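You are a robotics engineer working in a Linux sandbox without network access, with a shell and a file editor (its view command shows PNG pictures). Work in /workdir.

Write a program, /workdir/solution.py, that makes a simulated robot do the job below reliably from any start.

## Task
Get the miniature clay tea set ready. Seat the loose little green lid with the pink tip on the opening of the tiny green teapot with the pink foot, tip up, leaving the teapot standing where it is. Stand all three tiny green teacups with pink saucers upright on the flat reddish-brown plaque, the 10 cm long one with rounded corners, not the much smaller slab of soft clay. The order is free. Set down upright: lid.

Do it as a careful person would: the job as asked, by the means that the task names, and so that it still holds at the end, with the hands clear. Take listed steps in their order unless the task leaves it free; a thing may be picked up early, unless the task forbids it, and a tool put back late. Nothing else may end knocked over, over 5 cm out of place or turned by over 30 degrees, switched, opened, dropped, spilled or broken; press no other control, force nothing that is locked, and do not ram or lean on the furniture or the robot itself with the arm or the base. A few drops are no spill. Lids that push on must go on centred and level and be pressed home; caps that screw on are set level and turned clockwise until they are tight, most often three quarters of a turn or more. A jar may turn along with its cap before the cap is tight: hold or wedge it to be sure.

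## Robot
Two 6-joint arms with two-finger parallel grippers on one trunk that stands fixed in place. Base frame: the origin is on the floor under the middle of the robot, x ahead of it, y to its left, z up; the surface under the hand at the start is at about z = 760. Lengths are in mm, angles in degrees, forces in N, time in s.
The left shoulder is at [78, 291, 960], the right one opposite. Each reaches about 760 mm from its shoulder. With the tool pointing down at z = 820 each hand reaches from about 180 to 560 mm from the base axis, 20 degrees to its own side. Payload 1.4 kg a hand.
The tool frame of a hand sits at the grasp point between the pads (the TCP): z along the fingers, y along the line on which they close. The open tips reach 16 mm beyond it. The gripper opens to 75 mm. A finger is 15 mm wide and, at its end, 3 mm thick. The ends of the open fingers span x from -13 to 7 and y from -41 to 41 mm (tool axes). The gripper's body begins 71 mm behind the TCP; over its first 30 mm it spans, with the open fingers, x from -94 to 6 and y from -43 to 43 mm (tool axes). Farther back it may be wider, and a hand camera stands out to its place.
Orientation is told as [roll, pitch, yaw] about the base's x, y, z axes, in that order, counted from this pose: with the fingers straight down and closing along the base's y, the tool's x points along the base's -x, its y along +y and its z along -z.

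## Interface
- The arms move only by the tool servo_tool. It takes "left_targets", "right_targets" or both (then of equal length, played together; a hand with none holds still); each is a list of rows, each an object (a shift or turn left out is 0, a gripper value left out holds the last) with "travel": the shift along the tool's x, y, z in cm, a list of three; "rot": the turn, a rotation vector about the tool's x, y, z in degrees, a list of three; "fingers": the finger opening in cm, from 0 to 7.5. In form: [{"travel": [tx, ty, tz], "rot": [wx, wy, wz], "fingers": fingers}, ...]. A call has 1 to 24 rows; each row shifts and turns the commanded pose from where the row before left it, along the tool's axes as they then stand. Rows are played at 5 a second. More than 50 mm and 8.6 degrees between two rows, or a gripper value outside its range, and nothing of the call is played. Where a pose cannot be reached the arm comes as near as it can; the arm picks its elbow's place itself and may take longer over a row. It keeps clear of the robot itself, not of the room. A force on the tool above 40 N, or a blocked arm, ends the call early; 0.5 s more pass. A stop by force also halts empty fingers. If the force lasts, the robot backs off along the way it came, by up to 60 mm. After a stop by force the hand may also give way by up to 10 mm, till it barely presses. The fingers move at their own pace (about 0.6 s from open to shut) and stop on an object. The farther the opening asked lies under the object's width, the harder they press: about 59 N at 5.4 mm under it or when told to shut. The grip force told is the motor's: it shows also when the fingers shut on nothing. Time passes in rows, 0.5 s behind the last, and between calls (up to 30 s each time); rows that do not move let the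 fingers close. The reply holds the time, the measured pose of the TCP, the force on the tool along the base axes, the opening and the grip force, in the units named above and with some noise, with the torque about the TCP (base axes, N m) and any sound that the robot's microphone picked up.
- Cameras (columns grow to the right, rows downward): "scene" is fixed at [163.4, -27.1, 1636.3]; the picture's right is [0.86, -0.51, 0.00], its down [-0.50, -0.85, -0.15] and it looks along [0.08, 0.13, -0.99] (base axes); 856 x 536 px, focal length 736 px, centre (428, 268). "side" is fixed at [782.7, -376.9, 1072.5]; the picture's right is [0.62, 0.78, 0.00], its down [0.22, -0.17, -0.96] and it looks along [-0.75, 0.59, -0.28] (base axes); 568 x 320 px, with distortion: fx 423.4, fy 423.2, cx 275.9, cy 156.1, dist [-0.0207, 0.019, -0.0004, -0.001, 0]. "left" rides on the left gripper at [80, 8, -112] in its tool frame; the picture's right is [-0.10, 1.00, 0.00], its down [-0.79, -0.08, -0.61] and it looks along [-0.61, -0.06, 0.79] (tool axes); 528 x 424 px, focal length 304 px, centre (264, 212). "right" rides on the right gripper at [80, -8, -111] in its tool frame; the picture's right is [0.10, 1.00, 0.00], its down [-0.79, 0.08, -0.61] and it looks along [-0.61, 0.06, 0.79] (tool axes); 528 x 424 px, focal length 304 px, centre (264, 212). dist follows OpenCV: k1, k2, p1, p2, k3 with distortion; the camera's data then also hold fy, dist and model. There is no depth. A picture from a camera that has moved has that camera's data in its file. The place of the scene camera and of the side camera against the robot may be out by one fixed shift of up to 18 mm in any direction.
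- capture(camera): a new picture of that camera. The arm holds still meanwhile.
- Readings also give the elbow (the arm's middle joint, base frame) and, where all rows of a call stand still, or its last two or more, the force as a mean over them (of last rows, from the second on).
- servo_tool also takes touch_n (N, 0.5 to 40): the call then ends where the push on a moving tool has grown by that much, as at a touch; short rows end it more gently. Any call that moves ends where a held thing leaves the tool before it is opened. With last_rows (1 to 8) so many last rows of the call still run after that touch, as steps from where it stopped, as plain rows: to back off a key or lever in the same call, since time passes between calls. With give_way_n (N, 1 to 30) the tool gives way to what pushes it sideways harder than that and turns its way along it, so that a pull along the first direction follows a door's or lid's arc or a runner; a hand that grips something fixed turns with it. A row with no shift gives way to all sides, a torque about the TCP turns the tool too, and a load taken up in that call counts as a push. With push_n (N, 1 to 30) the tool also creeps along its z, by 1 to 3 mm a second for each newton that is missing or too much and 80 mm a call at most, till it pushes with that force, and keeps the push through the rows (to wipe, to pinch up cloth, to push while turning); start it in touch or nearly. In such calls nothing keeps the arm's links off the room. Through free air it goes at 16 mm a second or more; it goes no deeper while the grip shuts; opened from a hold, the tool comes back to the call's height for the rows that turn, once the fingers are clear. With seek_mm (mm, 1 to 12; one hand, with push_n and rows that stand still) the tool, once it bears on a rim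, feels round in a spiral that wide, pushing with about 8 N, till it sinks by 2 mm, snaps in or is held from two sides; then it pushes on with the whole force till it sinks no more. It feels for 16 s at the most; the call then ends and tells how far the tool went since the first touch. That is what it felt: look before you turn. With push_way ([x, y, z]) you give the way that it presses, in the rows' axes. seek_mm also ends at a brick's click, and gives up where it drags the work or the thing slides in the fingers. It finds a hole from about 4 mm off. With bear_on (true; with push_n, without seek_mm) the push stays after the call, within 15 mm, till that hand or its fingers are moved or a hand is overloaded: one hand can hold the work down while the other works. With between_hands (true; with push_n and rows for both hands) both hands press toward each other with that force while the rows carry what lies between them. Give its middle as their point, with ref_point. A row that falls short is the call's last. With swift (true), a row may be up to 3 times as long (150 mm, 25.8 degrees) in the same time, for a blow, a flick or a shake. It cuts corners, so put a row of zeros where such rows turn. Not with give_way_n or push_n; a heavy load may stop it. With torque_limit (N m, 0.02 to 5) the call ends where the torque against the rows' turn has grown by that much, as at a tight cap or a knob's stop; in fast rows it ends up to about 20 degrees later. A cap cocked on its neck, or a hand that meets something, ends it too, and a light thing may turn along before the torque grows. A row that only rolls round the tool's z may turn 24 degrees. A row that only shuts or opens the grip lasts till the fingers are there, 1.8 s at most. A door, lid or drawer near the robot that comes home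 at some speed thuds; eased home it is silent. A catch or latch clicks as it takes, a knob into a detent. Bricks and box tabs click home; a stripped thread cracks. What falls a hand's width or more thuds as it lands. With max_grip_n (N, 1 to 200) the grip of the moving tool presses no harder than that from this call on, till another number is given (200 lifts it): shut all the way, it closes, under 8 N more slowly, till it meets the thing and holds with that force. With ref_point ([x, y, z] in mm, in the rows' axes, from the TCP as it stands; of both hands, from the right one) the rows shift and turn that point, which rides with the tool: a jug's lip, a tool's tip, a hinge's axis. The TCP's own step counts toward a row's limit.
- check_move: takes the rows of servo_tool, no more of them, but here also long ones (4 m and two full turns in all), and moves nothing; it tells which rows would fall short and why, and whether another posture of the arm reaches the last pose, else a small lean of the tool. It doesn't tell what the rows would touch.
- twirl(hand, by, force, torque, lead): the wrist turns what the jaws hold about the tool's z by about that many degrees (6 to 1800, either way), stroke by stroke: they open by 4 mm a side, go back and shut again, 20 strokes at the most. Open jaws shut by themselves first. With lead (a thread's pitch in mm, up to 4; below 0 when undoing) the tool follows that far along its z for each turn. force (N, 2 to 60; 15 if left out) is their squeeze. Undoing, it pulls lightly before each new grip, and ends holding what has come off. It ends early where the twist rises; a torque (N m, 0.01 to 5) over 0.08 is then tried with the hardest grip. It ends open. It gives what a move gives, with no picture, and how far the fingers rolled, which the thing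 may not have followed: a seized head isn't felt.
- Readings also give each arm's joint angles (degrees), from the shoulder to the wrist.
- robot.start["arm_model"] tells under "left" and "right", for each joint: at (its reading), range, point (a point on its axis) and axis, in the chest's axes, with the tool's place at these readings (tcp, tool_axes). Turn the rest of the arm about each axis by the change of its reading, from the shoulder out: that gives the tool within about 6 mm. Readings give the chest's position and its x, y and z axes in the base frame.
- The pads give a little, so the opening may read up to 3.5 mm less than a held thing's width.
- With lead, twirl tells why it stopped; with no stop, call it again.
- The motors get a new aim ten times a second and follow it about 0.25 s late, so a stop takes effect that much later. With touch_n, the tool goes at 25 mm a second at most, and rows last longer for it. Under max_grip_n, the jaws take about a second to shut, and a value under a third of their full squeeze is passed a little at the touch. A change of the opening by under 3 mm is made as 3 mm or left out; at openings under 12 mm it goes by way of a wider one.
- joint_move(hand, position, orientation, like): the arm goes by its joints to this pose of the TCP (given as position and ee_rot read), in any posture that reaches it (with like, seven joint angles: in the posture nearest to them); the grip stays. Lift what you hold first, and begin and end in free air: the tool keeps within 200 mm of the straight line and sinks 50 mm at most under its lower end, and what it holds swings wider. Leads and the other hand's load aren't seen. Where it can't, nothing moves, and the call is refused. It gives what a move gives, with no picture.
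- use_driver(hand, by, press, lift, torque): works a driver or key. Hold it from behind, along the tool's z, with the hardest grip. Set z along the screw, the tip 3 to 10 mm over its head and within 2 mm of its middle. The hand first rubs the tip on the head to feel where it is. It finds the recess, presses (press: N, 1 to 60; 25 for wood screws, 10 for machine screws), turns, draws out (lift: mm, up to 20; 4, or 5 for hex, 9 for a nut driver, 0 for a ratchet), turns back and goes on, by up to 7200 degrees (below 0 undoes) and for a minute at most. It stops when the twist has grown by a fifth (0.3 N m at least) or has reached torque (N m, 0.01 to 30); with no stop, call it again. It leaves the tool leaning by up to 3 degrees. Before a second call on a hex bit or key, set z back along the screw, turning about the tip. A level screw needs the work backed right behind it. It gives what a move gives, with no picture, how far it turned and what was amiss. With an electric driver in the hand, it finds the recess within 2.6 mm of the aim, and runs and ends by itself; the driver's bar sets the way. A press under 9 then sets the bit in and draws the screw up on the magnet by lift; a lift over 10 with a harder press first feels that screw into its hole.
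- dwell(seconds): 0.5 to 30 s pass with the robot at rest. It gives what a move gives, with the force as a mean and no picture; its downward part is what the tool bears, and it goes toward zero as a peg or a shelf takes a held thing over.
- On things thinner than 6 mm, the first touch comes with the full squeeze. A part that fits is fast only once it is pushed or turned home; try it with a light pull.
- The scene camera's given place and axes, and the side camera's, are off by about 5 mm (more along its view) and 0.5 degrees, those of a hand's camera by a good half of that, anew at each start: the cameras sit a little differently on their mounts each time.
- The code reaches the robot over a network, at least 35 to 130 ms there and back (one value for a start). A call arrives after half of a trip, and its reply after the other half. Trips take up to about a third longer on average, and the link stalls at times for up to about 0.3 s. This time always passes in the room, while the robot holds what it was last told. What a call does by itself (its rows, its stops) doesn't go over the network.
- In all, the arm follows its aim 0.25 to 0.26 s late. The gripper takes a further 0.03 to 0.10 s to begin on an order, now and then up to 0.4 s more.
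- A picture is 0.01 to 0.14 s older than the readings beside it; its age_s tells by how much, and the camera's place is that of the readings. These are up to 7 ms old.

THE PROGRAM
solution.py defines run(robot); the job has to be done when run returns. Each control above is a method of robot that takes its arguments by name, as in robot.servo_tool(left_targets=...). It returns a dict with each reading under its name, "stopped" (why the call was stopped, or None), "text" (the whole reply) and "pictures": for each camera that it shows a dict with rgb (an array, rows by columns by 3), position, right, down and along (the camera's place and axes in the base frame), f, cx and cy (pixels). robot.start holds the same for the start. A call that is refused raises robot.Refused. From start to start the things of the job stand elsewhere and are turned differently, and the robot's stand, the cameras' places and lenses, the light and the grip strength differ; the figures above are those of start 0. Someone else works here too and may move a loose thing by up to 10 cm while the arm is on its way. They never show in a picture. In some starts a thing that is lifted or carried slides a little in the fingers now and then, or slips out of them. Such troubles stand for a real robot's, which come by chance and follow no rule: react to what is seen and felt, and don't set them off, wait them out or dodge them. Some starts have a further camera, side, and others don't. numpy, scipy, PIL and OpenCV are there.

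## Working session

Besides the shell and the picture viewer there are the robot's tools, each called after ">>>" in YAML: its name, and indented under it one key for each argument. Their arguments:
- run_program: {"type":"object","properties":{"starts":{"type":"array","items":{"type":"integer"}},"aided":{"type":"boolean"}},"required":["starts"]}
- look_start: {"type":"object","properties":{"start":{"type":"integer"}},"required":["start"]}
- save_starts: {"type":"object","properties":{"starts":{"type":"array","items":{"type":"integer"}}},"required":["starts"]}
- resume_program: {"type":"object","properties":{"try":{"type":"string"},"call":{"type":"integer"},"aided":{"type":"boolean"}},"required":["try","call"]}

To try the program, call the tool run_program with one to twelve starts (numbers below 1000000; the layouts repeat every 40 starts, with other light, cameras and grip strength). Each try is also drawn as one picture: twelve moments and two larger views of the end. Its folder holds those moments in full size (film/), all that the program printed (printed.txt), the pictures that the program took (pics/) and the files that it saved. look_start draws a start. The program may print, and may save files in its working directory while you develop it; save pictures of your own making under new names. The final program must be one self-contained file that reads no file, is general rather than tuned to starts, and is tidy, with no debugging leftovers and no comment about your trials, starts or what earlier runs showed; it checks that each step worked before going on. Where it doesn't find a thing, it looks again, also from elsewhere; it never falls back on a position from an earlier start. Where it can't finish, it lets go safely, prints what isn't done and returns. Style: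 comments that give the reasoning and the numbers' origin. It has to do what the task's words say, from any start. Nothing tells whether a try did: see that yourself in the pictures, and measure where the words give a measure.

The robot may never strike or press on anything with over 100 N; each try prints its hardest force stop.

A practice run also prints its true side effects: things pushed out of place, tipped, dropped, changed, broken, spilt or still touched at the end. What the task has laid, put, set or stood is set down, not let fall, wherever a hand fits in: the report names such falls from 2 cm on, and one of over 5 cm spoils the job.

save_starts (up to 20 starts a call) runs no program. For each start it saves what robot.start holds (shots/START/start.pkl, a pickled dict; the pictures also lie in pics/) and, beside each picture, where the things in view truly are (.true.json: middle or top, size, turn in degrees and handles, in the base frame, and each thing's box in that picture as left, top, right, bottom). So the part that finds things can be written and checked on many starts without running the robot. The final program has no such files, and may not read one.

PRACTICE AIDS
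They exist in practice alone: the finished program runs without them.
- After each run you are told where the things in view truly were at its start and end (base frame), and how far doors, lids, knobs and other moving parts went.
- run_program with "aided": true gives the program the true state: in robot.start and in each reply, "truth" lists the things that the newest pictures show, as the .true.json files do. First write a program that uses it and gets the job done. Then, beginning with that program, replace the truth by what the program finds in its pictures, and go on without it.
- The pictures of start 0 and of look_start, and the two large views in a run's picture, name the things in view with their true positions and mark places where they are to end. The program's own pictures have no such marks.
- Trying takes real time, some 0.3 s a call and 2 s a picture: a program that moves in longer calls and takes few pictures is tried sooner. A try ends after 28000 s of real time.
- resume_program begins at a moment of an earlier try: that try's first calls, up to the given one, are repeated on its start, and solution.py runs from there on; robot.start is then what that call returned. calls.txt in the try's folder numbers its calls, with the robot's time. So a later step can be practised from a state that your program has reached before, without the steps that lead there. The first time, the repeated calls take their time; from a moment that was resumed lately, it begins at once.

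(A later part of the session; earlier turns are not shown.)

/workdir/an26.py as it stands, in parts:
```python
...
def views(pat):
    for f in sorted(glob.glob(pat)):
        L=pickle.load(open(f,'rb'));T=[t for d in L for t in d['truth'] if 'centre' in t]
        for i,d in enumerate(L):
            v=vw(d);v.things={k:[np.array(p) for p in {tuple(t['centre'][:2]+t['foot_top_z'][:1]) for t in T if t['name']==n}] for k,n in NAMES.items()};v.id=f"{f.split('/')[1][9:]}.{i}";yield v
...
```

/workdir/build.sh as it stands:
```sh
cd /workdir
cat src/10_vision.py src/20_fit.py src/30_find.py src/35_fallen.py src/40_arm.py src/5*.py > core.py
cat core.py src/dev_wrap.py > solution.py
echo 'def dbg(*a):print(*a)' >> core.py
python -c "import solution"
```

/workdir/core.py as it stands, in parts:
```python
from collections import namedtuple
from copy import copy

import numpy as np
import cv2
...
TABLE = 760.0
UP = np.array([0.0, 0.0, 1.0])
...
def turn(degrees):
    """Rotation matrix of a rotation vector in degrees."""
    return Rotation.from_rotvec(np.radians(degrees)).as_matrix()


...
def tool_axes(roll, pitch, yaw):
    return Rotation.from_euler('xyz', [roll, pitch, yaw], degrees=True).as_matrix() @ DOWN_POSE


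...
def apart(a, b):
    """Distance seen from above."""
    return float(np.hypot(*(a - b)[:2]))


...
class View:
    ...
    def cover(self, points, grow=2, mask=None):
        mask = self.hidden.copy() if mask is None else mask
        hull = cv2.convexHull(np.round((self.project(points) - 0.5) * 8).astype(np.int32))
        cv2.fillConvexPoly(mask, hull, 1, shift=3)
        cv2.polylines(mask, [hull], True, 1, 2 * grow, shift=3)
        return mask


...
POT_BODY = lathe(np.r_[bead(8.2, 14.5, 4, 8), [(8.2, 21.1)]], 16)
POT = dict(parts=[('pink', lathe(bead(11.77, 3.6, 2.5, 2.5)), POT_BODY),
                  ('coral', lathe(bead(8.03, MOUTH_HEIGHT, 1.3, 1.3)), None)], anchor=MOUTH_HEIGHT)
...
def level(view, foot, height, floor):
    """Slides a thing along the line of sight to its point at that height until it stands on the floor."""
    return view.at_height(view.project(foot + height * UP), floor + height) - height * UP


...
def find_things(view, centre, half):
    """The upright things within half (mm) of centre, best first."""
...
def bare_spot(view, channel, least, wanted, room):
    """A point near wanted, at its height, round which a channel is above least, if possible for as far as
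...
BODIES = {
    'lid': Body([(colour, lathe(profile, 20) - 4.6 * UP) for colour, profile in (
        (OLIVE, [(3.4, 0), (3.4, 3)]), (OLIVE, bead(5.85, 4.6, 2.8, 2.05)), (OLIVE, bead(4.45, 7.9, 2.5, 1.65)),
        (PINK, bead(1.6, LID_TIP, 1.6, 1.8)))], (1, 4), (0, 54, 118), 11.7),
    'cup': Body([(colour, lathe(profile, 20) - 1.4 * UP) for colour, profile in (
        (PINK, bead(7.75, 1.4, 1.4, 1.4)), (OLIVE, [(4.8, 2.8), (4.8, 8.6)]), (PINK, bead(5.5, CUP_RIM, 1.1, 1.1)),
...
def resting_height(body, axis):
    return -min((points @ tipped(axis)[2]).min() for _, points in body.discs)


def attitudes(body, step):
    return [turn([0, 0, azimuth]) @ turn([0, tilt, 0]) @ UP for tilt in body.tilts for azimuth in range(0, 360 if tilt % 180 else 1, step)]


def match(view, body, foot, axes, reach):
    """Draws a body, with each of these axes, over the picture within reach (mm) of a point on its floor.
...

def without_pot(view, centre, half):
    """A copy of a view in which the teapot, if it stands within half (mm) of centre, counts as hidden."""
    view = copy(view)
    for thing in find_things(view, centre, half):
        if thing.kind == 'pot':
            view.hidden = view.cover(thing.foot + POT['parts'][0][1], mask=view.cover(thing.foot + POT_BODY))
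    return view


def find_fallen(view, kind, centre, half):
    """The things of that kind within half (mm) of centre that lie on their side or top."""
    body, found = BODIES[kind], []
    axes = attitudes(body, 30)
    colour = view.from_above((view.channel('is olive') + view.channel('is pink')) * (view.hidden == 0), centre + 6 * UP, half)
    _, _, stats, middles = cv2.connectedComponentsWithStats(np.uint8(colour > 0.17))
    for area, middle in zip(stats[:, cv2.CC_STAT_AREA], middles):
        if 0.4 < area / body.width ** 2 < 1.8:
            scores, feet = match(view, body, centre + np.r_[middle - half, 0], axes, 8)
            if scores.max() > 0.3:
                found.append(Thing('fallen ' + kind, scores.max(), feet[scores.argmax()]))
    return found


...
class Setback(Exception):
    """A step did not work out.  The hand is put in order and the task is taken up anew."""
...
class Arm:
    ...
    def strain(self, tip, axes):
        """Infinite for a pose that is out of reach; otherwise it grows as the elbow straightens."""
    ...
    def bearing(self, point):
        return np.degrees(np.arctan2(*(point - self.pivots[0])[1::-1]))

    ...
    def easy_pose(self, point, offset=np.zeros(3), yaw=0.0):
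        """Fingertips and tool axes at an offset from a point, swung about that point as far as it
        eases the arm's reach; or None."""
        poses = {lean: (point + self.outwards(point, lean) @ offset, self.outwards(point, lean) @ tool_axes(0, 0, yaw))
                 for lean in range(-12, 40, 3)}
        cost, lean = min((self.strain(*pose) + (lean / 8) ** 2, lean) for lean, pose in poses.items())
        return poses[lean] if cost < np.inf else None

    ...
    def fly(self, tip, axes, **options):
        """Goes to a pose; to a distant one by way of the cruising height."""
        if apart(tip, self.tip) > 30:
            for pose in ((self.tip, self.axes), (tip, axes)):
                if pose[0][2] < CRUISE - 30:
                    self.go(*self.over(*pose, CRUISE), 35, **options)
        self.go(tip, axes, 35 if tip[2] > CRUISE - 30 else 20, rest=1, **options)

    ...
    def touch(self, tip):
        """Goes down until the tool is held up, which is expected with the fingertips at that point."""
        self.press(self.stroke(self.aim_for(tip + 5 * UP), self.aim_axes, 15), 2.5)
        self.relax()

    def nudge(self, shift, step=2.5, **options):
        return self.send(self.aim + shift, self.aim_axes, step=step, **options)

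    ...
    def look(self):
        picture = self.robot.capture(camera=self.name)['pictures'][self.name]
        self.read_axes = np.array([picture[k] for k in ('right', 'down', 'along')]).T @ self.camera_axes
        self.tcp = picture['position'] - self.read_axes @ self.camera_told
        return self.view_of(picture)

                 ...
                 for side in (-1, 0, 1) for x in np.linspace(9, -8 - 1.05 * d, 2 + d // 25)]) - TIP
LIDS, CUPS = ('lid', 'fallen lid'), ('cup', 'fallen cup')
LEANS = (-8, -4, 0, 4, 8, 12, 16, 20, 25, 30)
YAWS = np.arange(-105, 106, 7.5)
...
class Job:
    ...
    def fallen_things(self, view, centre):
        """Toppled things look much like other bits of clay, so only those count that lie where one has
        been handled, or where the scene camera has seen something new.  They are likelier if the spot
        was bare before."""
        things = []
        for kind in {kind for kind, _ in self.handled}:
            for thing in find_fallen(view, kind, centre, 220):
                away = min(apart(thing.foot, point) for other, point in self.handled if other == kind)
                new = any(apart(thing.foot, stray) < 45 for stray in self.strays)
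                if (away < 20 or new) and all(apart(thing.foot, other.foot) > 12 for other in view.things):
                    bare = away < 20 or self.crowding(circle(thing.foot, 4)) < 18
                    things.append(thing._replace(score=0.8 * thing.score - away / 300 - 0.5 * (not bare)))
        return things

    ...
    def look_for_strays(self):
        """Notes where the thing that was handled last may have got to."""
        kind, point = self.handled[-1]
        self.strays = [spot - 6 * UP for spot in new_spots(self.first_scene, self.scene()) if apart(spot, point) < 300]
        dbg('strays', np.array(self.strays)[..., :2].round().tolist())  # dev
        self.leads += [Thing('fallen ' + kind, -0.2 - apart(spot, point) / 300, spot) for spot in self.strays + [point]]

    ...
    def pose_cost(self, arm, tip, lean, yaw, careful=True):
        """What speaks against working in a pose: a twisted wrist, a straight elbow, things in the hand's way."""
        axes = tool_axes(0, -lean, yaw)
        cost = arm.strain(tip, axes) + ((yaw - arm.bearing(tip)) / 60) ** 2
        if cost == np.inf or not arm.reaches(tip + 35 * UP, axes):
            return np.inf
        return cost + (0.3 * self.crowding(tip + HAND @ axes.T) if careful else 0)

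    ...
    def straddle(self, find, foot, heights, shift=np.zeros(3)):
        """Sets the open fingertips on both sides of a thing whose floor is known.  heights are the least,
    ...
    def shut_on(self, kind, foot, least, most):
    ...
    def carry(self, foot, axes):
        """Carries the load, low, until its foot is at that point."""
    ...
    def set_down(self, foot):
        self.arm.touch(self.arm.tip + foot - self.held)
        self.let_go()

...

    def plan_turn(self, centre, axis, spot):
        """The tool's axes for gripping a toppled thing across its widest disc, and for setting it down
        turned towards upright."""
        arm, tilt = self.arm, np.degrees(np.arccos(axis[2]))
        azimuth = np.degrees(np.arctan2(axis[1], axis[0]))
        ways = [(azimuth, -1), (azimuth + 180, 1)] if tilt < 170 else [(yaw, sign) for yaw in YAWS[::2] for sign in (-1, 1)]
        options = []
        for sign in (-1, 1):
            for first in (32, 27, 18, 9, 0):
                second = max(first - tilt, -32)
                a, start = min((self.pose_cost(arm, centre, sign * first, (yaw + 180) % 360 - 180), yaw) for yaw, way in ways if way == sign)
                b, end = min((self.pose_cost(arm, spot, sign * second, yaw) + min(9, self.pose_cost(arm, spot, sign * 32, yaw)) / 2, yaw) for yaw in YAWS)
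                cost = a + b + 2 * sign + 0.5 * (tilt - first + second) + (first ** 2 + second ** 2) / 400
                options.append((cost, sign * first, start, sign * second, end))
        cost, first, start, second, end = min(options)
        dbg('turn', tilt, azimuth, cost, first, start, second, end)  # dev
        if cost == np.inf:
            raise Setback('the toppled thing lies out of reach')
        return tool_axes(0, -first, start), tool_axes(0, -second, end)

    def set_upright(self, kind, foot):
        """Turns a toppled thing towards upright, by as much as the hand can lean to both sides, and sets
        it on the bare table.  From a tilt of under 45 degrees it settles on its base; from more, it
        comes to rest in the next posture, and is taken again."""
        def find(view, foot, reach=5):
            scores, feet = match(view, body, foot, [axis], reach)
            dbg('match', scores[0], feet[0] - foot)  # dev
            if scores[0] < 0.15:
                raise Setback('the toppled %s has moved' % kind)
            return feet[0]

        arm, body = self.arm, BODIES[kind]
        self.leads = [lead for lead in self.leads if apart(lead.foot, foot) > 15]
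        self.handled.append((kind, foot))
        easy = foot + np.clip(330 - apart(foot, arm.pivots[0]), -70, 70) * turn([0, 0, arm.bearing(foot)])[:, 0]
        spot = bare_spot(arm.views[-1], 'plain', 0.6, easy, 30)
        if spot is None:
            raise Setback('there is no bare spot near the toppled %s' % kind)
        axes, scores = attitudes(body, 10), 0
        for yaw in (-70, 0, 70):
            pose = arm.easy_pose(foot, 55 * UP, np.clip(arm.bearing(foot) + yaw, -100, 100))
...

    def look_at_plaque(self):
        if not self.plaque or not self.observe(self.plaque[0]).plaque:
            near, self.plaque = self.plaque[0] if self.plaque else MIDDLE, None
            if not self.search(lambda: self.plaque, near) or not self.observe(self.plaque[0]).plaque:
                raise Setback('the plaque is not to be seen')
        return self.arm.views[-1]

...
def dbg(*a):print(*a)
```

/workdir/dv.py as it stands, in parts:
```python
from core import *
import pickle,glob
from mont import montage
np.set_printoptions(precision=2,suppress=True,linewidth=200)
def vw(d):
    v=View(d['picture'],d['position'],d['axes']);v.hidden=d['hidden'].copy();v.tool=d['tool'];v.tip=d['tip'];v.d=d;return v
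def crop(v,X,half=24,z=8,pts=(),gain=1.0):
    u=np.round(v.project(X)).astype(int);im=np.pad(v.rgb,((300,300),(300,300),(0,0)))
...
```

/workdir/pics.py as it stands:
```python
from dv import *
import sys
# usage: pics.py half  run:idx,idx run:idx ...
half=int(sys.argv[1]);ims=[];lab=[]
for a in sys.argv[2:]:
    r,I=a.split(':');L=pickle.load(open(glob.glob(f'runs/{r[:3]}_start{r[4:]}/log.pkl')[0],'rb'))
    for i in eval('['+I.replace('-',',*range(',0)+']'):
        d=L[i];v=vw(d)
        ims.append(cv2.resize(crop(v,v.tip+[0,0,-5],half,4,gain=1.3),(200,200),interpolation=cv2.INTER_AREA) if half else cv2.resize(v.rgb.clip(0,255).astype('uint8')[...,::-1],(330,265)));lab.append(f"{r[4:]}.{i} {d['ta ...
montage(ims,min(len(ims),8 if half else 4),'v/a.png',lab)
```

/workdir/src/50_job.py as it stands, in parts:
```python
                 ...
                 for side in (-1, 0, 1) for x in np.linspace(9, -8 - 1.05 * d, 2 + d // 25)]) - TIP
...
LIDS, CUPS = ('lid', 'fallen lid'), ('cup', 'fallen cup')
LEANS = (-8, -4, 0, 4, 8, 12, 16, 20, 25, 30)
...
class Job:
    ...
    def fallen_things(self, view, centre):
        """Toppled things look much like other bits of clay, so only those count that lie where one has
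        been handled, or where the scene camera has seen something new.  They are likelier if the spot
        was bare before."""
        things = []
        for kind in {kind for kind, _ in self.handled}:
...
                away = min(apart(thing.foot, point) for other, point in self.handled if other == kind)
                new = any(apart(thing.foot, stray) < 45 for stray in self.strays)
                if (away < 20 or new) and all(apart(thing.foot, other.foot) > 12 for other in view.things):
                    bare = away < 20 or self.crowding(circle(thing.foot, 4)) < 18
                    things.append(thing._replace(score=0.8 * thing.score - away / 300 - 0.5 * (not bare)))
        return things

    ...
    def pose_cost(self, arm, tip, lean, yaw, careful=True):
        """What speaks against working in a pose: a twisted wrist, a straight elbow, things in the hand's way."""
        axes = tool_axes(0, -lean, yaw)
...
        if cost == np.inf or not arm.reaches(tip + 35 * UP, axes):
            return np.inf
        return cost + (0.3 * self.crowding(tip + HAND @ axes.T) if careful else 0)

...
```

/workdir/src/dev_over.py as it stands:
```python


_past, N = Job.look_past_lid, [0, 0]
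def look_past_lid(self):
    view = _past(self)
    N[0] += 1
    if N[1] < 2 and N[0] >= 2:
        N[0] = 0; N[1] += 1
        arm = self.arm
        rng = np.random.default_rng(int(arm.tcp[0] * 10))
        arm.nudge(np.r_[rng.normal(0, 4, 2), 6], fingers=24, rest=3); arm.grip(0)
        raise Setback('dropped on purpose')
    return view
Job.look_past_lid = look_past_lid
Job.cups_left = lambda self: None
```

```bash
cd /workdir && cp -r src src_bak34 && python - <<'EOF'
import re
p='src/35_fallen.py'; s=open(p).read()
a=s.index('def without_pot'); b=s.index('def find_fallen')
s=s[:a]+'''def without_pot(view, things):
    """A copy of a view in which the teapot, if it is among these things, counts as hidden."""
    view = copy(view)
    for thing in things:
        if thing.kind == 'pot':
            view.hidden = view.cover(thing.foot + POT['parts'][0][1], mask=view.cover(thing.foot + POT_BODY))
    return view


'''+s[b:]
open(p,'w').write(s)
p='src/10_vision.py'; s=open(p).read()
s=s.replace("from copy import copy\n","from copy import copy\nfrom functools import lru_cache\n")
open(p,'w').write(s)
p='src/50_job.py'; s=open(p).read()
s=s.replace("for thing in find_fallen(view, kind, centre, 220):","for thing in find_fallen(without_pot(view, view.things), kind, centre, 220):")
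s=s.replace("LIDS, CUPS = (","""NEAR = np.array([(x, y, -d) for d in (0, 10, 20) for x in (5.3, -5.3 - 0.9 * d) for y in (-16, -6, 6, 16)]
                + [(0.53 * d, 0, -0.85 * d) for d in (12, 20, 28, 36)])
LIDS, CUPS = (""")
a=s.index('    def plan_turn'); b=s.index('    def look_at_plaque')
s=s[:a]+'''    def plan_turn(self, centre, axis, spot):
        """The tool's axes for gripping a toppled thing across its widest disc, and for setting it down
        turned towards upright.  Where no such grip is to be had, the thing is only moved to that spot."""
        @lru_cache(None)
        def at_spot(lean, yaw):
            return self.pose_cost(arm, spot, lean, yaw)

        def in_pot(axes):
            points = centre + NEAR @ axes.T
            return sum(apart(point, thing.foot) < 11 and point[2] < TABLE + 24
                       for thing in arm.views[-1].things if thing.kind == 'pot' for point in points)

        arm, tilt = self.arm, np.degrees(np.arccos(axis[2]))
        azimuth = round(np.degrees(np.arctan2(axis[1], axis[0])))
        grips = [(yaw, lean, lean, azimuth - yaw) for yaw in YAWS[::2] for lean in LEANS[1::2]]
        for sign, twist in ((-1, 0), (1, 180)):
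            grips += [(yaw, sign * lean, sign * max(lean - tilt, -32), twist) for lean in (32, 27, 18, 9, 0)
                      for yaw in ([azimuth - twist] if tilt < 170 else YAWS[::2])]
        options = []
        for start, first, second, twist in grips:
            cost = self.pose_cost(arm, centre, first, start) + 20 * in_pot(tool_axes(0, -first, start))
            cost += (first ** 2 + second ** 2) / 400 - abs(first - second) / 2 + 2 * np.sign(first - second)
            cost += 8 * np.sin(np.radians(twist)) ** 2 * abs(np.sin(np.radians(tilt)))
            for end in YAWS if cost < np.inf else YAWS[:1]:
                later = min(9, at_spot(-32, end + twist), at_spot(32, end + twist + 180)) / 2
                options.append((cost + at_spot(second, end) + later, first, start, second, end))
        cost, first, start, second, end = min(options)
        dbg('turn', tilt, azimuth, cost, first, start, second, end)  # dev
        if cost == np.inf:
            raise Setback('the toppled thing lies out of reach')
        return tool_axes(0, -first, start), tool_axes(0, -second, end)

    def set_upright(self, kind, foot):
        """Turns a toppled thing towards upright, by as much as the hand can lean to both sides, and sets
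        it on the bare table.  From a tilt of under 45 degrees it settles on its base; from more, it
        comes to rest in the next posture, and is taken again."""
        def compare(view, foot, axes, reach):
            return match(without_pot(view, find_things(view, foot, 45)), body, foot, axes, reach)

        def find(view, foot, reach=5):
            scores, feet = compare(view, foot, [axis], reach)
            dbg('match', scores[0], feet[0] - foot)  # dev
            if scores[0] < 0.15:
                raise Setback('the toppled %s has moved' % kind)
            return feet[0]

        arm, body = self.arm, BODIES[kind]
        self.leads = [lead for lead in self.leads if apart(lead.foot, foot) > 15]
        self.handled.append((kind, foot))
        easy = foot + np.clip(330 - apart(foot, arm.pivots[0]), -70, 70) * turn([0, 0, arm.bearing(foot)])[:, 0]
        spot = bare_spot(arm.views[-1], 'plain', 0.6, easy, 30)
        if spot is None:
            raise Setback('there is no bare spot near the toppled %s' % kind)
        axes, scores = attitudes(body, 10), 0
        for yaw in (-70, 0, 70):
            pose = arm.easy_pose(foot, 55 * UP, np.clip(arm.bearing(foot) + yaw, -100, 100))
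            if pose:
                arm.fly(*pose, fingers=body.width + 13)
                scores = scores + compare(arm.look(), foot, axes, 14)[0]
        axis = axes[np.argmax(scores)]
        height = max(resting_height(body, axis), 4.6)
        pick, place = self.plan_turn(foot + height * UP, axis, spot + 6 * UP)
        arm.fly(foot + 45 * UP, pick)
        foot = find(arm.look(), foot, 22)
        arm.nudge(foot + 27 * UP - arm.tip, step=5)
        foot = find(arm.look(), foot, 12)
        arm.touch(foot + 7 * UP)
        view = arm.look()
        foot = find(view, level(view, foot, 6, arm.floor), 8)
        _, foot = self.straddle(find, foot, (height - 5, height - 2.2, height - 1.2), 2.5 * pick[:, 2] * [1, 1, 0])
        self.shut_on(kind, foot + height * UP, 0.55 * body.width, body.width + 4)
        self.carry(spot + 28 * UP, place)
        self.set_down(spot + 7 * UP)
        self.look_for_strays()

'''+s[b:]
s=s.replace("cost = arm.strain(tip, axes) + ((yaw - arm.bearing(tip)) / 60) ** 2","cost = arm.strain(tip, axes) + (((yaw - arm.bearing(tip) + 180) % 360 - 180) / 60) ** 2")
open(p,'w').write(s)
EOF
sh build.sh && cat core.py src/dev_wrap.py src/dev_over.py > solution.py && python -c "import solution; import sys; print(sys.version)"
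```

```text
3.13.15 (main, Aug  5 2026, 12:25:43) [GCC 15.3.0]
```

>>> run_program:
  starts: [61,63,66,72]
  aided: true

```text
start 61: the program ran to its end; ended at 737 s after 528 calls; force stops 0; side effects: none; picture: runs/035_start61/film.png
truly, at the start (base frame, mm): clay teapot lid middle [351.0, 154.0, 766.0], turned -54.0 degrees; clay teapot middle [421.0, 143.0, 771.0], turned -179.0 degrees; clay teacup with pressed-on saucer middle [464.0, -129.0, 770.0], turned -140.0 degrees; clay base plaque top [330.0, 50.0, 766.0], turned -90.0 degrees; clay teacup with pressed-on saucer middle [465.0, -86.0, 769.0], turned -128.0 degrees; clay teacup with pressed-on saucer middle [481.0, -46.0, 769.0], turned -12.0 degrees; orange clay figurine middle [462.0, 67.0, 779.0], turned -90.0 degrees; clay plate middle [457.0, -218.0, 769.0], turned -90.0 degrees; clay base plaque middle [330.0, 50.0, 763.0], turned -90.0 degrees; clay plate middle [457.0, -252.0, 769.0], turned -90.0 degrees; clay ox middle [489.0, 73.0, 787.0], turned -90.0 degrees; clay cooking stove middle [493.0, -212.0, 774.0], turned -82.0 degrees; clay flatbread middle [459.0, -290.0, 769.0], turned -90.0 degrees; clay watermelon half middle [533.0, 74.0, 800.0], turned -90.0 degrees; clay watermelon half middle [530.0, 64.0, 800.0], turned -90.0 degrees; small wooden tray middle [465.0, -85.0, 764.0], turned -90.0 degrees
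truly, at the end (base frame, mm): clay teapot lid middle [386.0, 136.0, 766.0], turned 46.0 degrees; clay teapot middle [427.0, 147.0, 771.0], turned 172.0 degrees; clay teacup with pressed-on saucer middle [464.0, -129.0, 770.0], turned -140.0 degrees; clay base plaque top [330.0, 50.0, 766.0], turned -90.0 degrees; clay teacup with pressed-on saucer middle [465.0, -86.0, 769.0], turned -128.0 degrees; clay teacup with pressed-on saucer middle [481.0, -46.0, 769.0], turned -12.0 degrees; clay plum middle [459.0, -360.0, 773.0], turned -40.0 degrees; clay lemon middle [459.0, -326.0, 773.0], turned -90.0 degrees; clay flatbread middle [459.0, -290.0, 769.0], turned -90.0 degrees; clay plate middle [457.0, -252.0, 769.0], turned -90.0 degrees; clay cooking pot middle [499.0, -336.0, 774.0], turned -90.0 degrees; clay pail middle [501.0, -372.0, 777.0], turned -90.0 degrees; clay water pitcher middle [503.0, -302.0, 776.0], turned -90.0 degrees; banding wheel plate middle [290.0, -580.0, 814.0], turned to -0.0 degrees (shut 0.0, open 360.0); clay plate middle [457.0, -218.0, 769.0], turned -90.0 degrees; clay griddle middle [497.0, -260.0, 770.0], turned -110.0 degrees
truly, parts that move: banding wheel plate turns from 0 (shut) to 360 (open) degrees: -0 at the start, -0 to -0 on the way, -0 at the end; clay house door turns from 0 (shut) to 100 (open) degrees: 38 at the start, 38 to 38 on the way, 38 at the end
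lid False cups True
152 pictures; dropped on purpose; the grip is 0.0 mm wide; the toppled lid has moved; dropped on purpose; the grip is 0.0 mm wide; the grip is 0.6 mm wide; the grip is 0.0 mm wide; the grip is 0.0 mm wide; the grip is 0.6 mm wide; the grip is 0.0 mm wide

start 63: the program did not end by itself; ended at 2161 s after 1223 calls; force stops 0; side effects: none; picture: runs/035_start63/film.png
truly, at the start (base frame, mm): clay teapot lid middle [367.0, 152.0, 766.0], turned 93.0 degrees; clay teapot middle [503.0, 110.0, 771.0], turned 39.0 degrees; clay teacup with pressed-on saucer middle [524.0, -175.0, 770.0], turned -141.0 degrees; clay base plaque top [380.0, 0.0, 766.0], turned -90.0 degrees; clay teacup with pressed-on saucer middle [515.0, -136.0, 769.0], turned -128.0 degrees; clay teacup with pressed-on saucer middle [518.0, -95.0, 769.0], turned 65.0 degrees; clay base plaque middle [380.0, 0.0, 763.0], turned -90.0 degrees; orange clay figurine middle [512.0, 17.0, 779.0], turned -90.0 degrees; clay ox middle [539.0, 23.0, 787.0], turned -90.0 degrees; clay watermelon half middle [583.0, 24.0, 800.0], turned -90.0 degrees; clay watermelon half middle [580.0, 14.0, 800.0], turned -90.0 degrees; clay watermelon middle [584.0, 2.0, 804.0], turned -90.0 degrees; small wooden tray middle [515.0, -135.0, 764.0], turned -90.0 degrees; clay strawberry middle [598.0, 21.0, 801.0], turned -90.0 degrees; clay plate middle [507.0, -268.0, 769.0], turned -90.0 degrees; clay fruit cart middle [596.0, 11.0, 780.0], turned -90.0 degrees
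truly, at the end (base frame, mm): clay teapot lid middle [591.0, 115.0, 765.0], turned -176.0 degrees; clay teapot middle [503.0, 110.0, 771.0], turned 40.0 degrees; clay teacup with pressed-on saucer middle [524.0, -175.0, 770.0], turned -141.0 degrees; clay base plaque top [380.0, 0.0, 766.0], turned -90.0 degrees; clay teacup with pressed-on saucer middle [515.0, -136.0, 769.0], turned -128.0 degrees; clay teacup with pressed-on saucer middle [518.0, -95.0, 769.0], turned 65.0 degrees; clay watermelon half middle [583.0, 24.0, 800.0], turned -90.0 degrees; clay doll middle [644.0, 167.0, 784.0], turned -90.0 degrees; blue clay figurine middle [635.0, 184.0, 782.0], turned -90.0 degrees; clay strawberry middle [598.0, 21.0, 801.0], turned -90.0 degrees; clay watermelon half middle [580.0, 14.0, 800.0], turned -90.0 degrees; clay orange middle [609.0, 22.0, 803.0], turned -90.0 degrees; clay ox middle [539.0, 23.0, 787.0], turned -90.0 degrees; clay house door middle [650.0, 97.0, 773.0], turned to 38.0 degrees (shut 0.0, open 100.0); clay apple middle [605.0, 13.0, 802.0], turned -90.0 degrees; clay fruit cart middle [596.0, 11.0, 780.0], turned -90.0 degrees
truly, parts that move: banding wheel plate turns from 0 (shut) to 360 (open) degrees: -0 at the start, -0 to -0 on the way, -0 at the end; clay house door turns from 0 (shut) to 100 (open) degrees: 38 at the start, 38 to 38 on the way, 38 at the end

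start 66: the program ran to its end; ended at 679 s after 476 calls; force stops 0; side effects: none; picture: runs/035_start66/film.png
truly, at the start (base frame, mm): clay teapot lid middle [372.0, 136.0, 766.0], turned 115.0 degrees; clay teapot middle [554.0, 208.0, 771.0], turned -12.0 degrees; clay teacup with pressed-on saucer middle [492.0, -174.0, 770.0], turned 139.0 degrees; clay base plaque top [380.0, 0.0, 766.0], turned -90.0 degrees; clay teacup with pressed-on saucer middle [515.0, -136.0, 769.0], turned -128.0 degrees; clay teacup with pressed-on saucer middle [535.0, -96.0, 769.0], turned 92.0 degrees; clay base plaque middle [380.0, 0.0, 763.0], turned -90.0 degrees; orange clay figurine middle [512.0, 17.0, 779.0], turned -90.0 degrees; clay ox middle [539.0, 23.0, 787.0], turned -90.0 degrees; clay watermelon half middle [583.0, 24.0, 800.0], turned -90.0 degrees; clay watermelon half middle [580.0, 14.0, 800.0], turned -90.0 degrees; small wooden tray middle [515.0, -135.0, 764.0], turned -90.0 degrees; clay watermelon middle [584.0, 2.0, 804.0], turned -90.0 degrees; clay plate middle [507.0, -268.0, 769.0], turned -90.0 degrees; clay strawberry middle [598.0, 21.0, 801.0], turned -90.0 degrees; clay fruit cart middle [596.0, 11.0, 780.0], turned -90.0 degrees
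truly, at the end (base frame, mm): clay teapot lid middle [483.0, 259.0, 766.0], turned 59.0 degrees; clay teapot middle [554.0, 208.0, 771.0], turned -13.0 degrees; clay teacup with pressed-on saucer middle [492.0, -174.0, 770.0], turned 139.0 degrees; clay base plaque top [380.0, 0.0, 766.0], turned -90.0 degrees; clay teacup with pressed-on saucer middle [515.0, -136.0, 769.0], turned -128.0 degrees; clay teacup with pressed-on saucer middle [535.0, -96.0, 769.0], turned 92.0 degrees; clay lemon middle [509.0, -376.0, 773.0], turned -90.0 degrees; clay flatbread middle [509.0, -340.0, 769.0], turned -90.0 degrees; clay plum middle [509.0, -410.0, 773.0], turned -40.0 degrees; clay plate middle [507.0, -302.0, 769.0], turned -90.0 degrees; clay plate middle [507.0, -268.0, 769.0], turned -90.0 degrees; clay cooking pot middle [549.0, -386.0, 774.0], turned -90.0 degrees; clay water pitcher middle [553.0, -352.0, 776.0], turned -90.0 degrees; clay pail middle [551.0, -422.0, 777.0], turned -90.0 degrees; clay griddle middle [547.0, -310.0, 770.0], turned -110.0 degrees; clay cooking stove middle [543.0, -262.0, 774.0], turned -82.0 degrees
truly, parts that move: banding wheel plate turns from 0 (shut) to 360 (open) degrees: -0 at the start, -0 to -0 on the way, -0 at the end; clay house door turns from 0 (shut) to 100 (open) degrees: 38 at the start, 38 to 38 on the way, 38 at the end; fern frond turns from 0 (shut) to 30 (open) degrees: -0 at the start, -0 to -0 on the way, -0 at the end
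lid False cups True
132 pictures; dropped on purpose; the arm fell short; the arm fell short; the arm fell short; the arm fell short; the arm fell short; the toppled lid has moved

start 72: the program did not end by itself; ended at 1163 s after 727 calls; force stops 0; side effects: none; picture: runs/035_start72/film.png
truly, at the start (base frame, mm): clay teapot lid middle [331.0, 292.0, 766.0], turned 44.0 degrees; clay teapot middle [434.0, 211.0, 771.0], turned -72.0 degrees; clay teacup with pressed-on saucer middle [480.0, -118.0, 770.0], turned -173.0 degrees; clay base plaque top [330.0, 50.0, 766.0], turned -90.0 degrees; clay teacup with pressed-on saucer middle [465.0, -86.0, 769.0], turned -128.0 degrees; clay teacup with pressed-on saucer middle [449.0, -50.0, 769.0], turned 5.0 degrees; clay base plaque middle [330.0, 50.0, 763.0], turned -90.0 degrees; orange clay figurine middle [462.0, 67.0, 779.0], turned -90.0 degrees; small wooden tray middle [465.0, -85.0, 764.0], turned -90.0 degrees; clay ox middle [489.0, 73.0, 787.0], turned -90.0 degrees; clay watermelon half middle [533.0, 74.0, 800.0], turned -90.0 degrees; clay watermelon half middle [530.0, 64.0, 800.0], turned -90.0 degrees; clay plate middle [457.0, -218.0, 769.0], turned -90.0 degrees; clay watermelon middle [534.0, 52.0, 804.0], turned -90.0 degrees; clay strawberry middle [548.0, 71.0, 801.0], turned -90.0 degrees; clay fruit cart middle [546.0, 61.0, 780.0], turned -90.0 degrees
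truly, at the end (base frame, mm): clay teapot lid middle [577.0, 193.0, 765.0], turned -114.0 degrees; clay teapot middle [434.0, 211.0, 771.0], turned -72.0 degrees; clay teacup with pressed-on saucer middle [480.0, -118.0, 770.0], turned -173.0 degrees; clay base plaque top [330.0, 50.0, 766.0], turned -90.0 degrees; clay teacup with pressed-on saucer middle [465.0, -86.0, 769.0], turned -128.0 degrees; clay teacup with pressed-on saucer middle [449.0, -50.0, 769.0], turned 5.0 degrees; clay plum middle [459.0, -360.0, 773.0], turned -40.0 degrees; clay lemon middle [459.0, -326.0, 773.0], turned -90.0 degrees; clay flatbread middle [459.0, -290.0, 769.0], turned -90.0 degrees; clay plate middle [457.0, -252.0, 769.0], turned -90.0 degrees; clay cooking pot middle [499.0, -336.0, 774.0], turned -90.0 degrees; clay pail middle [501.0, -372.0, 777.0], turned -90.0 degrees; clay water pitcher middle [503.0, -302.0, 776.0], turned -90.0 degrees; banding wheel plate middle [290.0, -580.0, 814.0], turned to -0.0 degrees (shut 0.0, open 360.0); clay plate middle [457.0, -218.0, 769.0], turned -90.0 degrees; clay griddle middle [497.0, -260.0, 770.0], turned -110.0 degrees
truly, parts that move: banding wheel plate turns from 0 (shut) to 360 (open) degrees: -0 at the start, -0 to -0 on the way, -0 at the end; clay house door turns from 0 (shut) to 100 (open) degrees: 38 at the start, 38 to 38 on the way, 38 at the end
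```

```bash
cd /workdir; for s in 63 72; do ls -la runs/035_start$s | head -20; cat runs/035_start$s/printed.txt | tail -5; tail -3 runs/035_start$s/calls.txt | cut -c1-300; ls runs/035_start$s/pics | wc -l; done; df -h /workdir | tail -1; free -m; du -sh runs
```

```text
total 1620
drwxr-xr-x   4 agent agent    4096 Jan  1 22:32 .
drwxr-xr-x 107 agent agent    4096 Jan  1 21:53 ..
-rw-r--r--   1 agent agent   27410 Jan  1  1970 calls.txt
drwxr-xr-x   2 agent agent    4096 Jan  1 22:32 film
-rw-r--r--   1 agent agent 1499579 Jan  1  1970 film.png
drwxr-xr-x   2 agent agent   36864 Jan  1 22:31 pics
-rw-r--r--   1 agent agent       0 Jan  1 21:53 printed.txt
-rw-r--r--   1 agent agent   69813 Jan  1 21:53 solution.py
1221 2157.1 s capture
1222 2161.1 s servo_tool
1223 2161.2 s capture
928
total 1540
drwxr-xr-x   4 agent agent    4096 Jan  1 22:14 .
drwxr-xr-x 107 agent agent    4096 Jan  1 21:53 ..
-rw-r--r--   1 agent agent   15886 Jan  1  1970 calls.txt
drwxr-xr-x   2 agent agent    4096 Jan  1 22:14 film
-rw-r--r--   1 agent agent 1449990 Jan  1  1970 film.png
drwxr-xr-x   2 agent agent   20480 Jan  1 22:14 pics
-rw-r--r--   1 agent agent       0 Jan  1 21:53 printed.txt
-rw-r--r--   1 agent agent   69813 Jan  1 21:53 solution.py
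725 1161.4 s servo_tool
726 1163.0 s servo_tool
727 1163.1 s capture
502
/dev/vda        252G  8.6G   73G  11% /
               total        used        free      shared  buff/cache   available
Mem:            3984         287        3757          13         127        3697
Swap:              0           0           0
7.0G	runs
```

```bash
cd /workdir && for s in 61 66; do echo == $s; grep -v -e raw -e press runs/035_start$s/dbg.txt | cut -c1-130 | head -90; done
```

```text
== 61
  2     9 calibrated right [-3.15  3.06  0.  ] 1.00
  7    22 calibrated left [-0.98 -0.57  0.  ] 1.00
 12    31 plan left 0.07 4 -30.00 -7.50
 16    48 straddle 0 [ 2.27 -0.57  2.7 ] 2.50
 16    53 straddle 1 [-0.65 -1.34  3.56] 3.56
 17    53 straddle 1 [-0.68  0.3   3.53] 3.60
 17    55 shut 11.20 [-0.56 -0.16  3.56]
 18    57 detour [24.75 24.75  0.  ] 0 5.00 3.50
 19    60 slide [ 0.17 -0.2 ] 20.28 10.90
 20    64 slide [ 0.19 -0.22] 18.08 10.90
 20    68 SETBACK dropped on purpose
 20    74    tilt teapot lid (509.0, 226.0, 765.0) 115
 20    74 strays [[520.0, 231.0]]
 26    91 turn 118.00 180 -19.96 32 0 -32 82.50
 27    94 match 0.82 [-3.13 -2.66  0.  ]
 28    95 match 0.83 [-0.6  -0.24  0.  ]
 29   103 match 0.65 [ 0.55 -1.69  0.  ]
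 30   108 match 0.69 [ 0.01 -0.3   0.  ]
 30   108 straddle 0 [ 2.85 -0.76  3.41] 0.68
 30   115 straddle 1 [-1.85  0.44  3.75] 4.09
 31   115 match 0.60 [ 0.86 -0.37  0.  ]
 31   115 straddle 1 [-2.56  0.76  3.19] 3.99
 31   119 straddle 2 [-0.23  0.73  4.59] 3.88
 32   119 match 0.68 [-1.38  1.12  0.  ]
 32   119 straddle 2 [ 1.01 -0.44  3.96] 2.44
 32   122 shut 10.90 [ 2.47 -0.59 -1.02]
 32   143    tilt teapot lid (508.0, 268.0, 766.0) 55
 32   143 strays [[517.0, 276.0], [557.0, 447.0]]
 37   158 turn 54.00 -90 -17.35 -32 -90 22.00 82.50
 37   158 detour [0. 0. 0.] 18 80.00 1.80
 38   165 match 0.78 [  1.62 -10.23   0.  ]
 39   166 match 0.82 [0.77 1.28 0.  ]
 40   171 match 0.43 [0.41 0.96 0.  ]
 41   176 match 0.36 [-1.25  1.08  0.  ]
 41   176 straddle 0 [3.12 0.97 5.29] 3.78
 41   182 straddle 1 [ 0.2  -0.78  3.19] 2.85
 42   182 match 0.34 [ 0.31 -0.37  0.  ]
 42   182 straddle 1 [0.6  1.27 3.81] 2.18
 42   185 shut 0.00 [-0.21  0.72 -2.26]
 42   186 SETBACK the grip is 0.0 mm wide
 42   194 strays [[646.0, 144.0], [611.0, 190.0], [580.0, 165.0], [583.0, 189.0], [554.0, 191.0], [517.0, 276.0], [557.0, 447.0]]
 47   209 turn 54.00 -90 -17.41 -27 -90 27.00 75.00
 47   209 detour [0. 0. 0.] 18 70.00 1.80
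 48   216 match 0.78 [ 1.31 -9.65  0.  ]
 49   217 match 0.80 [1.38 0.5  0.  ]
 49   222    tilt teapot lid (502.0, 287.0, 767.0) 54
 50   222 match -0.49 [-8.82 -7.52  0.  ]
 50   222 SETBACK the toppled lid has moved
 50   229 strays [[646.0, 142.0], [608.0, 189.0], [581.0, 167.0], [583.0, 189.0], [554.0, 191.0], [511.0, 292.0], [557.0, 447.0]]
 55   244 turn 54.00 90 -18.32 -27 90 27.00 75.00
 56   247 match 0.79 [ -6.84 -10.23   0.  ]
 57   248 match 0.80 [-1.01 -3.88  0.  ]
 58   257 match 0.79 [-0.56  1.11  0.  ]
 59   262 match 0.78 [0.03 0.06 0.  ]
 59   262 straddle 0 [3.24 0.33 4.22] 3.73
 59   267 straddle 1 [-1.83  0.25  3.86] 3.47
 60   267 match 0.79 [-0.08 -0.92  0.  ]
 60   267 straddle 1 [-0.3   0.25  4.57] 4.15
 60   269 shut 10.10 [-1.74  0.44 -1.19]
 60   289 strays [[646.0, 142.0], [608.0, 189.0], [579.0, 166.0], [585.0, 190.0], [554.0, 191.0], [594.0, 462.0], [508.0, 268.0], 
 62   293 plan left 0.97 4 45.00 -22.50
 66   314 straddle 0 [ 2.56 -0.75  3.91] 3.75
 66   318 straddle 1 [-0.37  0.95  2.75] 2.73
 67   318 straddle 1 [-0.02  0.09  2.45] 2.45
 67   323 straddle 2 [0.13 1.05 2.45] 2.39
 68   328 straddle 3 [0.5  0.25 3.53] 3.48
 68   330 shut 11.20 [0.03 0.93 3.85]
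 70   335 slide [ 0.21 -0.07] 31.71 11.20
 71   338 slide [ 0.19 -0.08] 31.03 11.20
 71   343 SETBACK dropped on purpose
 71   349    tilt teapot lid (457.0, 96.0, 767.0) 54
 71   349 strays [[645.0, 141.0], [608.0, 189.0], [579.0, 166.0], [585.0, 190.0], [554.0, 191.0], [462.0, 100.0]]
 77   368 turn 54.00 -50 -9.31 0 -50 32 -105.00
 78   372 match 0.71 [ 1.82 -2.63  0.  ]
 79   373 match 0.76 [ 0.46 -0.03  0.  ]
 80   378 match 0.39 [-0.82  1.83  0.  ]
 81   384 match 0.43 [-2.05  0.09  0.  ]
 81   384 straddle 0 [3.72 0.71 4.04] 3.98
 81   389 straddle 1 [ 0.92 -0.96  2.93] 2.90
 82   389 match 0.42 [-0.3  -0.13  0.  ]
 82   389 straddle 1 [1.14 0.2  2.72] 2.70
 82   392 shut 0.00 [ 1.34 -0.71 -2.72]
 82   393 SETBACK the grip is 0.0 mm wide
 82   399 strays [[642.0, 139.0], [608.0, 189.0], [579.0, 166.0], [585.0, 190.0], [554.0, 191.0], [462.0, 100.0]]
 88   416 turn 54.00 -50 -8.62 0 -50 32 -97.50
 89   420 match 0.74 [ 2.28 -3.27  0.  ]
 90   421 match 0.76 [-0.05  0.07  0.  ]
 91   426 match 0.40 [-0.14  1.4   0.  ]
 92   431 match 0.41 [-1.5   0.44  0.  ]
 92   431 straddle 0 [3.64 0.01 3.56] 3.50
== 66
  0     2 detour [0. 0. 0.] 18 10.00 1.80
  2    10 calibrated right [-0.83  1.93  0.  ] 1.00
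  7    23 calibrated left [2.51 3.47 0.  ] 1.00
 12    34 plan left 6.79 12 -45.00 15.00
 16    50 straddle 0 [ 2.06 -0.9   3.02] 2.53
 16    53 shut 10.70 [2.28 0.17 2.85]
 17    54 detour [ -0. -35.   0.] 0 5.00 4.50
 18    59 slide [ 0.09 -0.24] 21.18 10.70
 19    63 slide [ 0.15 -0.24] 23.73 10.70
 19    68 SETBACK dropped on purpose
 19    74    tilt teapot lid (666.0, 292.0, 765.0) 115
 19    74 strays [[667.0, 286.0]]
 25    92 turn 118.00 130 17.52 30 -15.00 30 7.50
 26    96 match 0.77 [ 15.59 -19.81   0.  ]
 27    98 match 0.79 [12.7  -5.85  0.  ]
 27   100    text time_s: 99.5 left_position: [688.8, 275.4, 799.5] left_ee_rot: [-1.6, -34.8, -14.3] left_wrist_force: [-2.6, -0.
 27   100 STOP None [-11.61   6.61  21.62]
 27   100 SETBACK the arm fell short
 27   106 strays [[667.0, 286.0]]
 32   122 turn 118.00 130 17.84 30 -15.00 30 7.50
 33   125 match 0.75 [ 15.35 -20.59   0.  ]
 33   127    text time_s: 127.1 left_position: [685.0, 282.7, 809.2] left_ee_rot: [-1.8, -34.1, -13.8] left_wrist_force: [-2.4, -0
 33   127 STOP None [-7.33  8.74  4.36]
 33   127 SETBACK the arm fell short
 33   134 strays [[667.0, 286.0]]
 38   149 turn 118.00 130 18.11 30 -15.00 30 7.50
 39   153 match 0.78 [ 15.96 -20.77   0.  ]
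 39   154    text time_s: 154.4 left_position: [684.5, 281.7, 809.3] left_ee_rot: [-1.7, -34.1, -14.2] left_wrist_force: [-3.7, 0.
 39   154 STOP None [-6.45  4.18  5.53]
 39   154 SETBACK the arm fell short
 39   161 strays [[667.0, 286.0]]
 44   177 turn 118.00 130 17.02 30 -15.00 30 15.00
 45   180 match 0.78 [ 16.16 -21.3    0.  ]
 45   182    text time_s: 182.1 left_position: [684.1, 280.1, 805.3] left_ee_rot: [-1.8, -33.8, -14.1] left_wrist_force: [-1.1, 1.
 45   182 STOP None [-6.    4.41  2.72]
 45   182 SETBACK the arm fell short
 45   189 strays [[667.0, 286.0]]
 50   204 turn 118.00 130 17.58 30 -15.00 30 15.00
 51   208 match 0.77 [ 14.53 -20.42   0.  ]
 51   210    text time_s: 209.8 left_position: [686.8, 279.6, 802.9] left_ee_rot: [-1.7, -34.3, -14.0] left_wrist_force: [-1.7, 0.
 51   210 STOP None [-1.81  5.57  2.29]
 51   210 SETBACK the arm fell short
 51   217    tilt teapot lid (643.0, 289.0, 765.0) 115
 51   217 strays [[640.0, 284.0]]
 56   231 turn 118.00 -10 11.92 30 -15.00 30 -7.50
 57   235 match 0.90 [ 3.32 -8.83  0.  ]
 58   236 match 0.93 [ 1.82 -1.37  0.  ]
 59   243 match 0.87 [ 3.18 -0.68  0.  ]
 59   248    tilt teapot lid (648.0, 284.0, 765.0) 115
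 60   248 match 0.26 [ 0.04 -3.2   0.  ]
 60   248 straddle 0 [ 0.24 -1.67  2.02] 0.91
 60   250 shut 10.10 [ 2.94 -1.66 -3.79]
 60   265    tilt teapot lid (626.0, 287.0, 765.0) 114
 60   265 strays [[625.0, 282.0]]
 66   282 turn 118.00 60 13.47 30 30.00 30 -22.50
 67   284 match 0.94 [1.15 0.94 0.  ]
 68   286 match 0.92 [-0.08  2.95  0.  ]
 69   293 match 0.93 [ 2.82 -1.99  0.  ]
 69   298    tilt teapot lid (626.0, 287.0, 765.0) 115
 70   298 match 0.91 [-1.29 -0.59  0.  ]
 70   298 straddle 0 [ 0.27 -3.63  2.48] 2.66
 70   303 straddle 1 [-0.01 -1.68  2.4 ] 2.17
 71   303 match 0.91 [-0.13  0.33  0.  ]
 71   303 straddle 1 [-0.03 -2.37  2.62] 2.59
 71   305 shut 9.90 [ 0.77 -0.18 -3.5 ]
 71   321    tilt teapot lid (610.0, 277.0, 765.0) 115
 71   321 strays [[608.0, 271.0]]
 76   336 turn 118.00 30 10.76 30 15.00 30 0.00
 77   338 match 0.92 [ 5.04 -1.17  0.  ]
 78   339 match 0.87 [-3.03  0.13  0.  ]
 79   346 match 0.91 [ 3.36 -0.7   0.  ]
 80   351 match 0.88 [-0.03  0.02  0.  ]
 80   351 straddle 0 [-0.19 -3.94  2.85] 2.85
 80   356 straddle 1 [ 0.34 -1.95  2.69] 2.09
 81   356 match 0.89 [0.65 0.15 0.  ]
 81   356 straddle 1 [-0.11 -2.51  3.29] 3.02
 81   361 straddle 2 [-1.47 -1.01  2.76] 3.01
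 82   361 match 0.82 [-1.39 -0.24  0.  ]
 82   361 straddle 2 [-0.03 -1.16  2.96] 2.44
 82   364 shut 10.10 [ 1.13 -0.34 -2.94]
 82   379    tilt teapot lid (596.0, 265.0, 765.0) 114
 82   379 strays [[593.0, 260.0]]
 87   394 turn 118.00 20 9.26 20 0.00 20 -37.50
 88   397 match 0.95 [-0.54 -3.94  0.  ]
 89   398 match 0.94 [-0.6  -0.25  0.  ]
 90   406 match 0.91 [ 1.42 -0.42  0.  ]
 91   411 match 0.83 [-0.59  0.06  0.  ]
 91   411 straddle 0 [ 1.57 -5.27  0.91] -0.00
 91   416 straddle 1 [-1.75 -1.98  1.82] 2.16
 91   422 straddle 2 [-1.75 -2.41  3.22] 3.55
```

```bash
cd /workdir && python pics.py 22 035_61:38,39,40,41,42,48,49,50,78,79,80,81,82,56,57,58 && python - <<'EOF'
import pickle
L=pickle.load(open('/workdir/runs/035_start61/log.pkl','rb'))
for i in (38,40,42,48,50,56,78,80,82):
    print(i,[ {k:v for k,v in t.items() if k not in('box','name')} for t in L[i]['truth'] if t['name']=='clay teapot lid'], L[i]['tip'].round(1))
EOF
```

```text
38 [{'centre': [508.0, 268.0, 766.0], 'size': [12.0, 12.0, 13.0], 'yaw': -66.0, 'tilt': 55, 'foot_top_z': [757.0, 776.0]}] [516.2 262.5 799.4]
40 [{'centre': [508.0, 268.0, 766.0], 'size': [12.0, 12.0, 13.0], 'yaw': -66.0, 'tilt': 55, 'foot_top_z': [757.0, 776.0]}] [515.4 269.1 791.4]
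42 [{'centre': [508.0, 268.0, 766.0], 'size': [12.0, 12.0, 13.0], 'yaw': -66.0, 'tilt': 55, 'foot_top_z': [757.0, 776.0]}] [431.  144.5 873.9]
48 [{'centre': [508.0, 268.0, 766.0], 'size': [12.0, 12.0, 13.0], 'yaw': -66.0, 'tilt': 55, 'foot_top_z': [757.0, 776.0]}] [513.2 263.5 794.9]
50 [{'centre': [502.0, 287.0, 767.0], 'size': [12.0, 12.0, 13.0], 'yaw': 39.0, 'tilt': 54, 'foot_top_z': [756.0, 777.0]}] [429.7 148.  873.1]
56 [{'centre': [502.0, 287.0, 767.0], 'size': [12.0, 12.0, 13.0], 'yaw': 39.0, 'tilt': 54, 'foot_top_z': [756.0, 777.0]}] [494.9 282.8 782. ]
78 [{'centre': [457.0, 96.0, 767.0], 'size': [12.0, 12.0, 13.0], 'yaw': 6.0, 'tilt': 54, 'foot_top_z': [756.0, 777.0]}] [459.9  93.1 791.1]
80 [{'centre': [457.0, 96.0, 767.0], 'size': [12.0, 12.0, 13.0], 'yaw': 6.0, 'tilt': 54, 'foot_top_z': [756.0, 777.0]}] [453.5 106.4 784.6]
82 [{'centre': [457.0, 96.0, 767.0], 'size': [12.0, 12.0, 13.0], 'yaw': 6.0, 'tilt': 54, 'foot_top_z': [756.0, 777.0]}] [438.  146.8 873.5]
```

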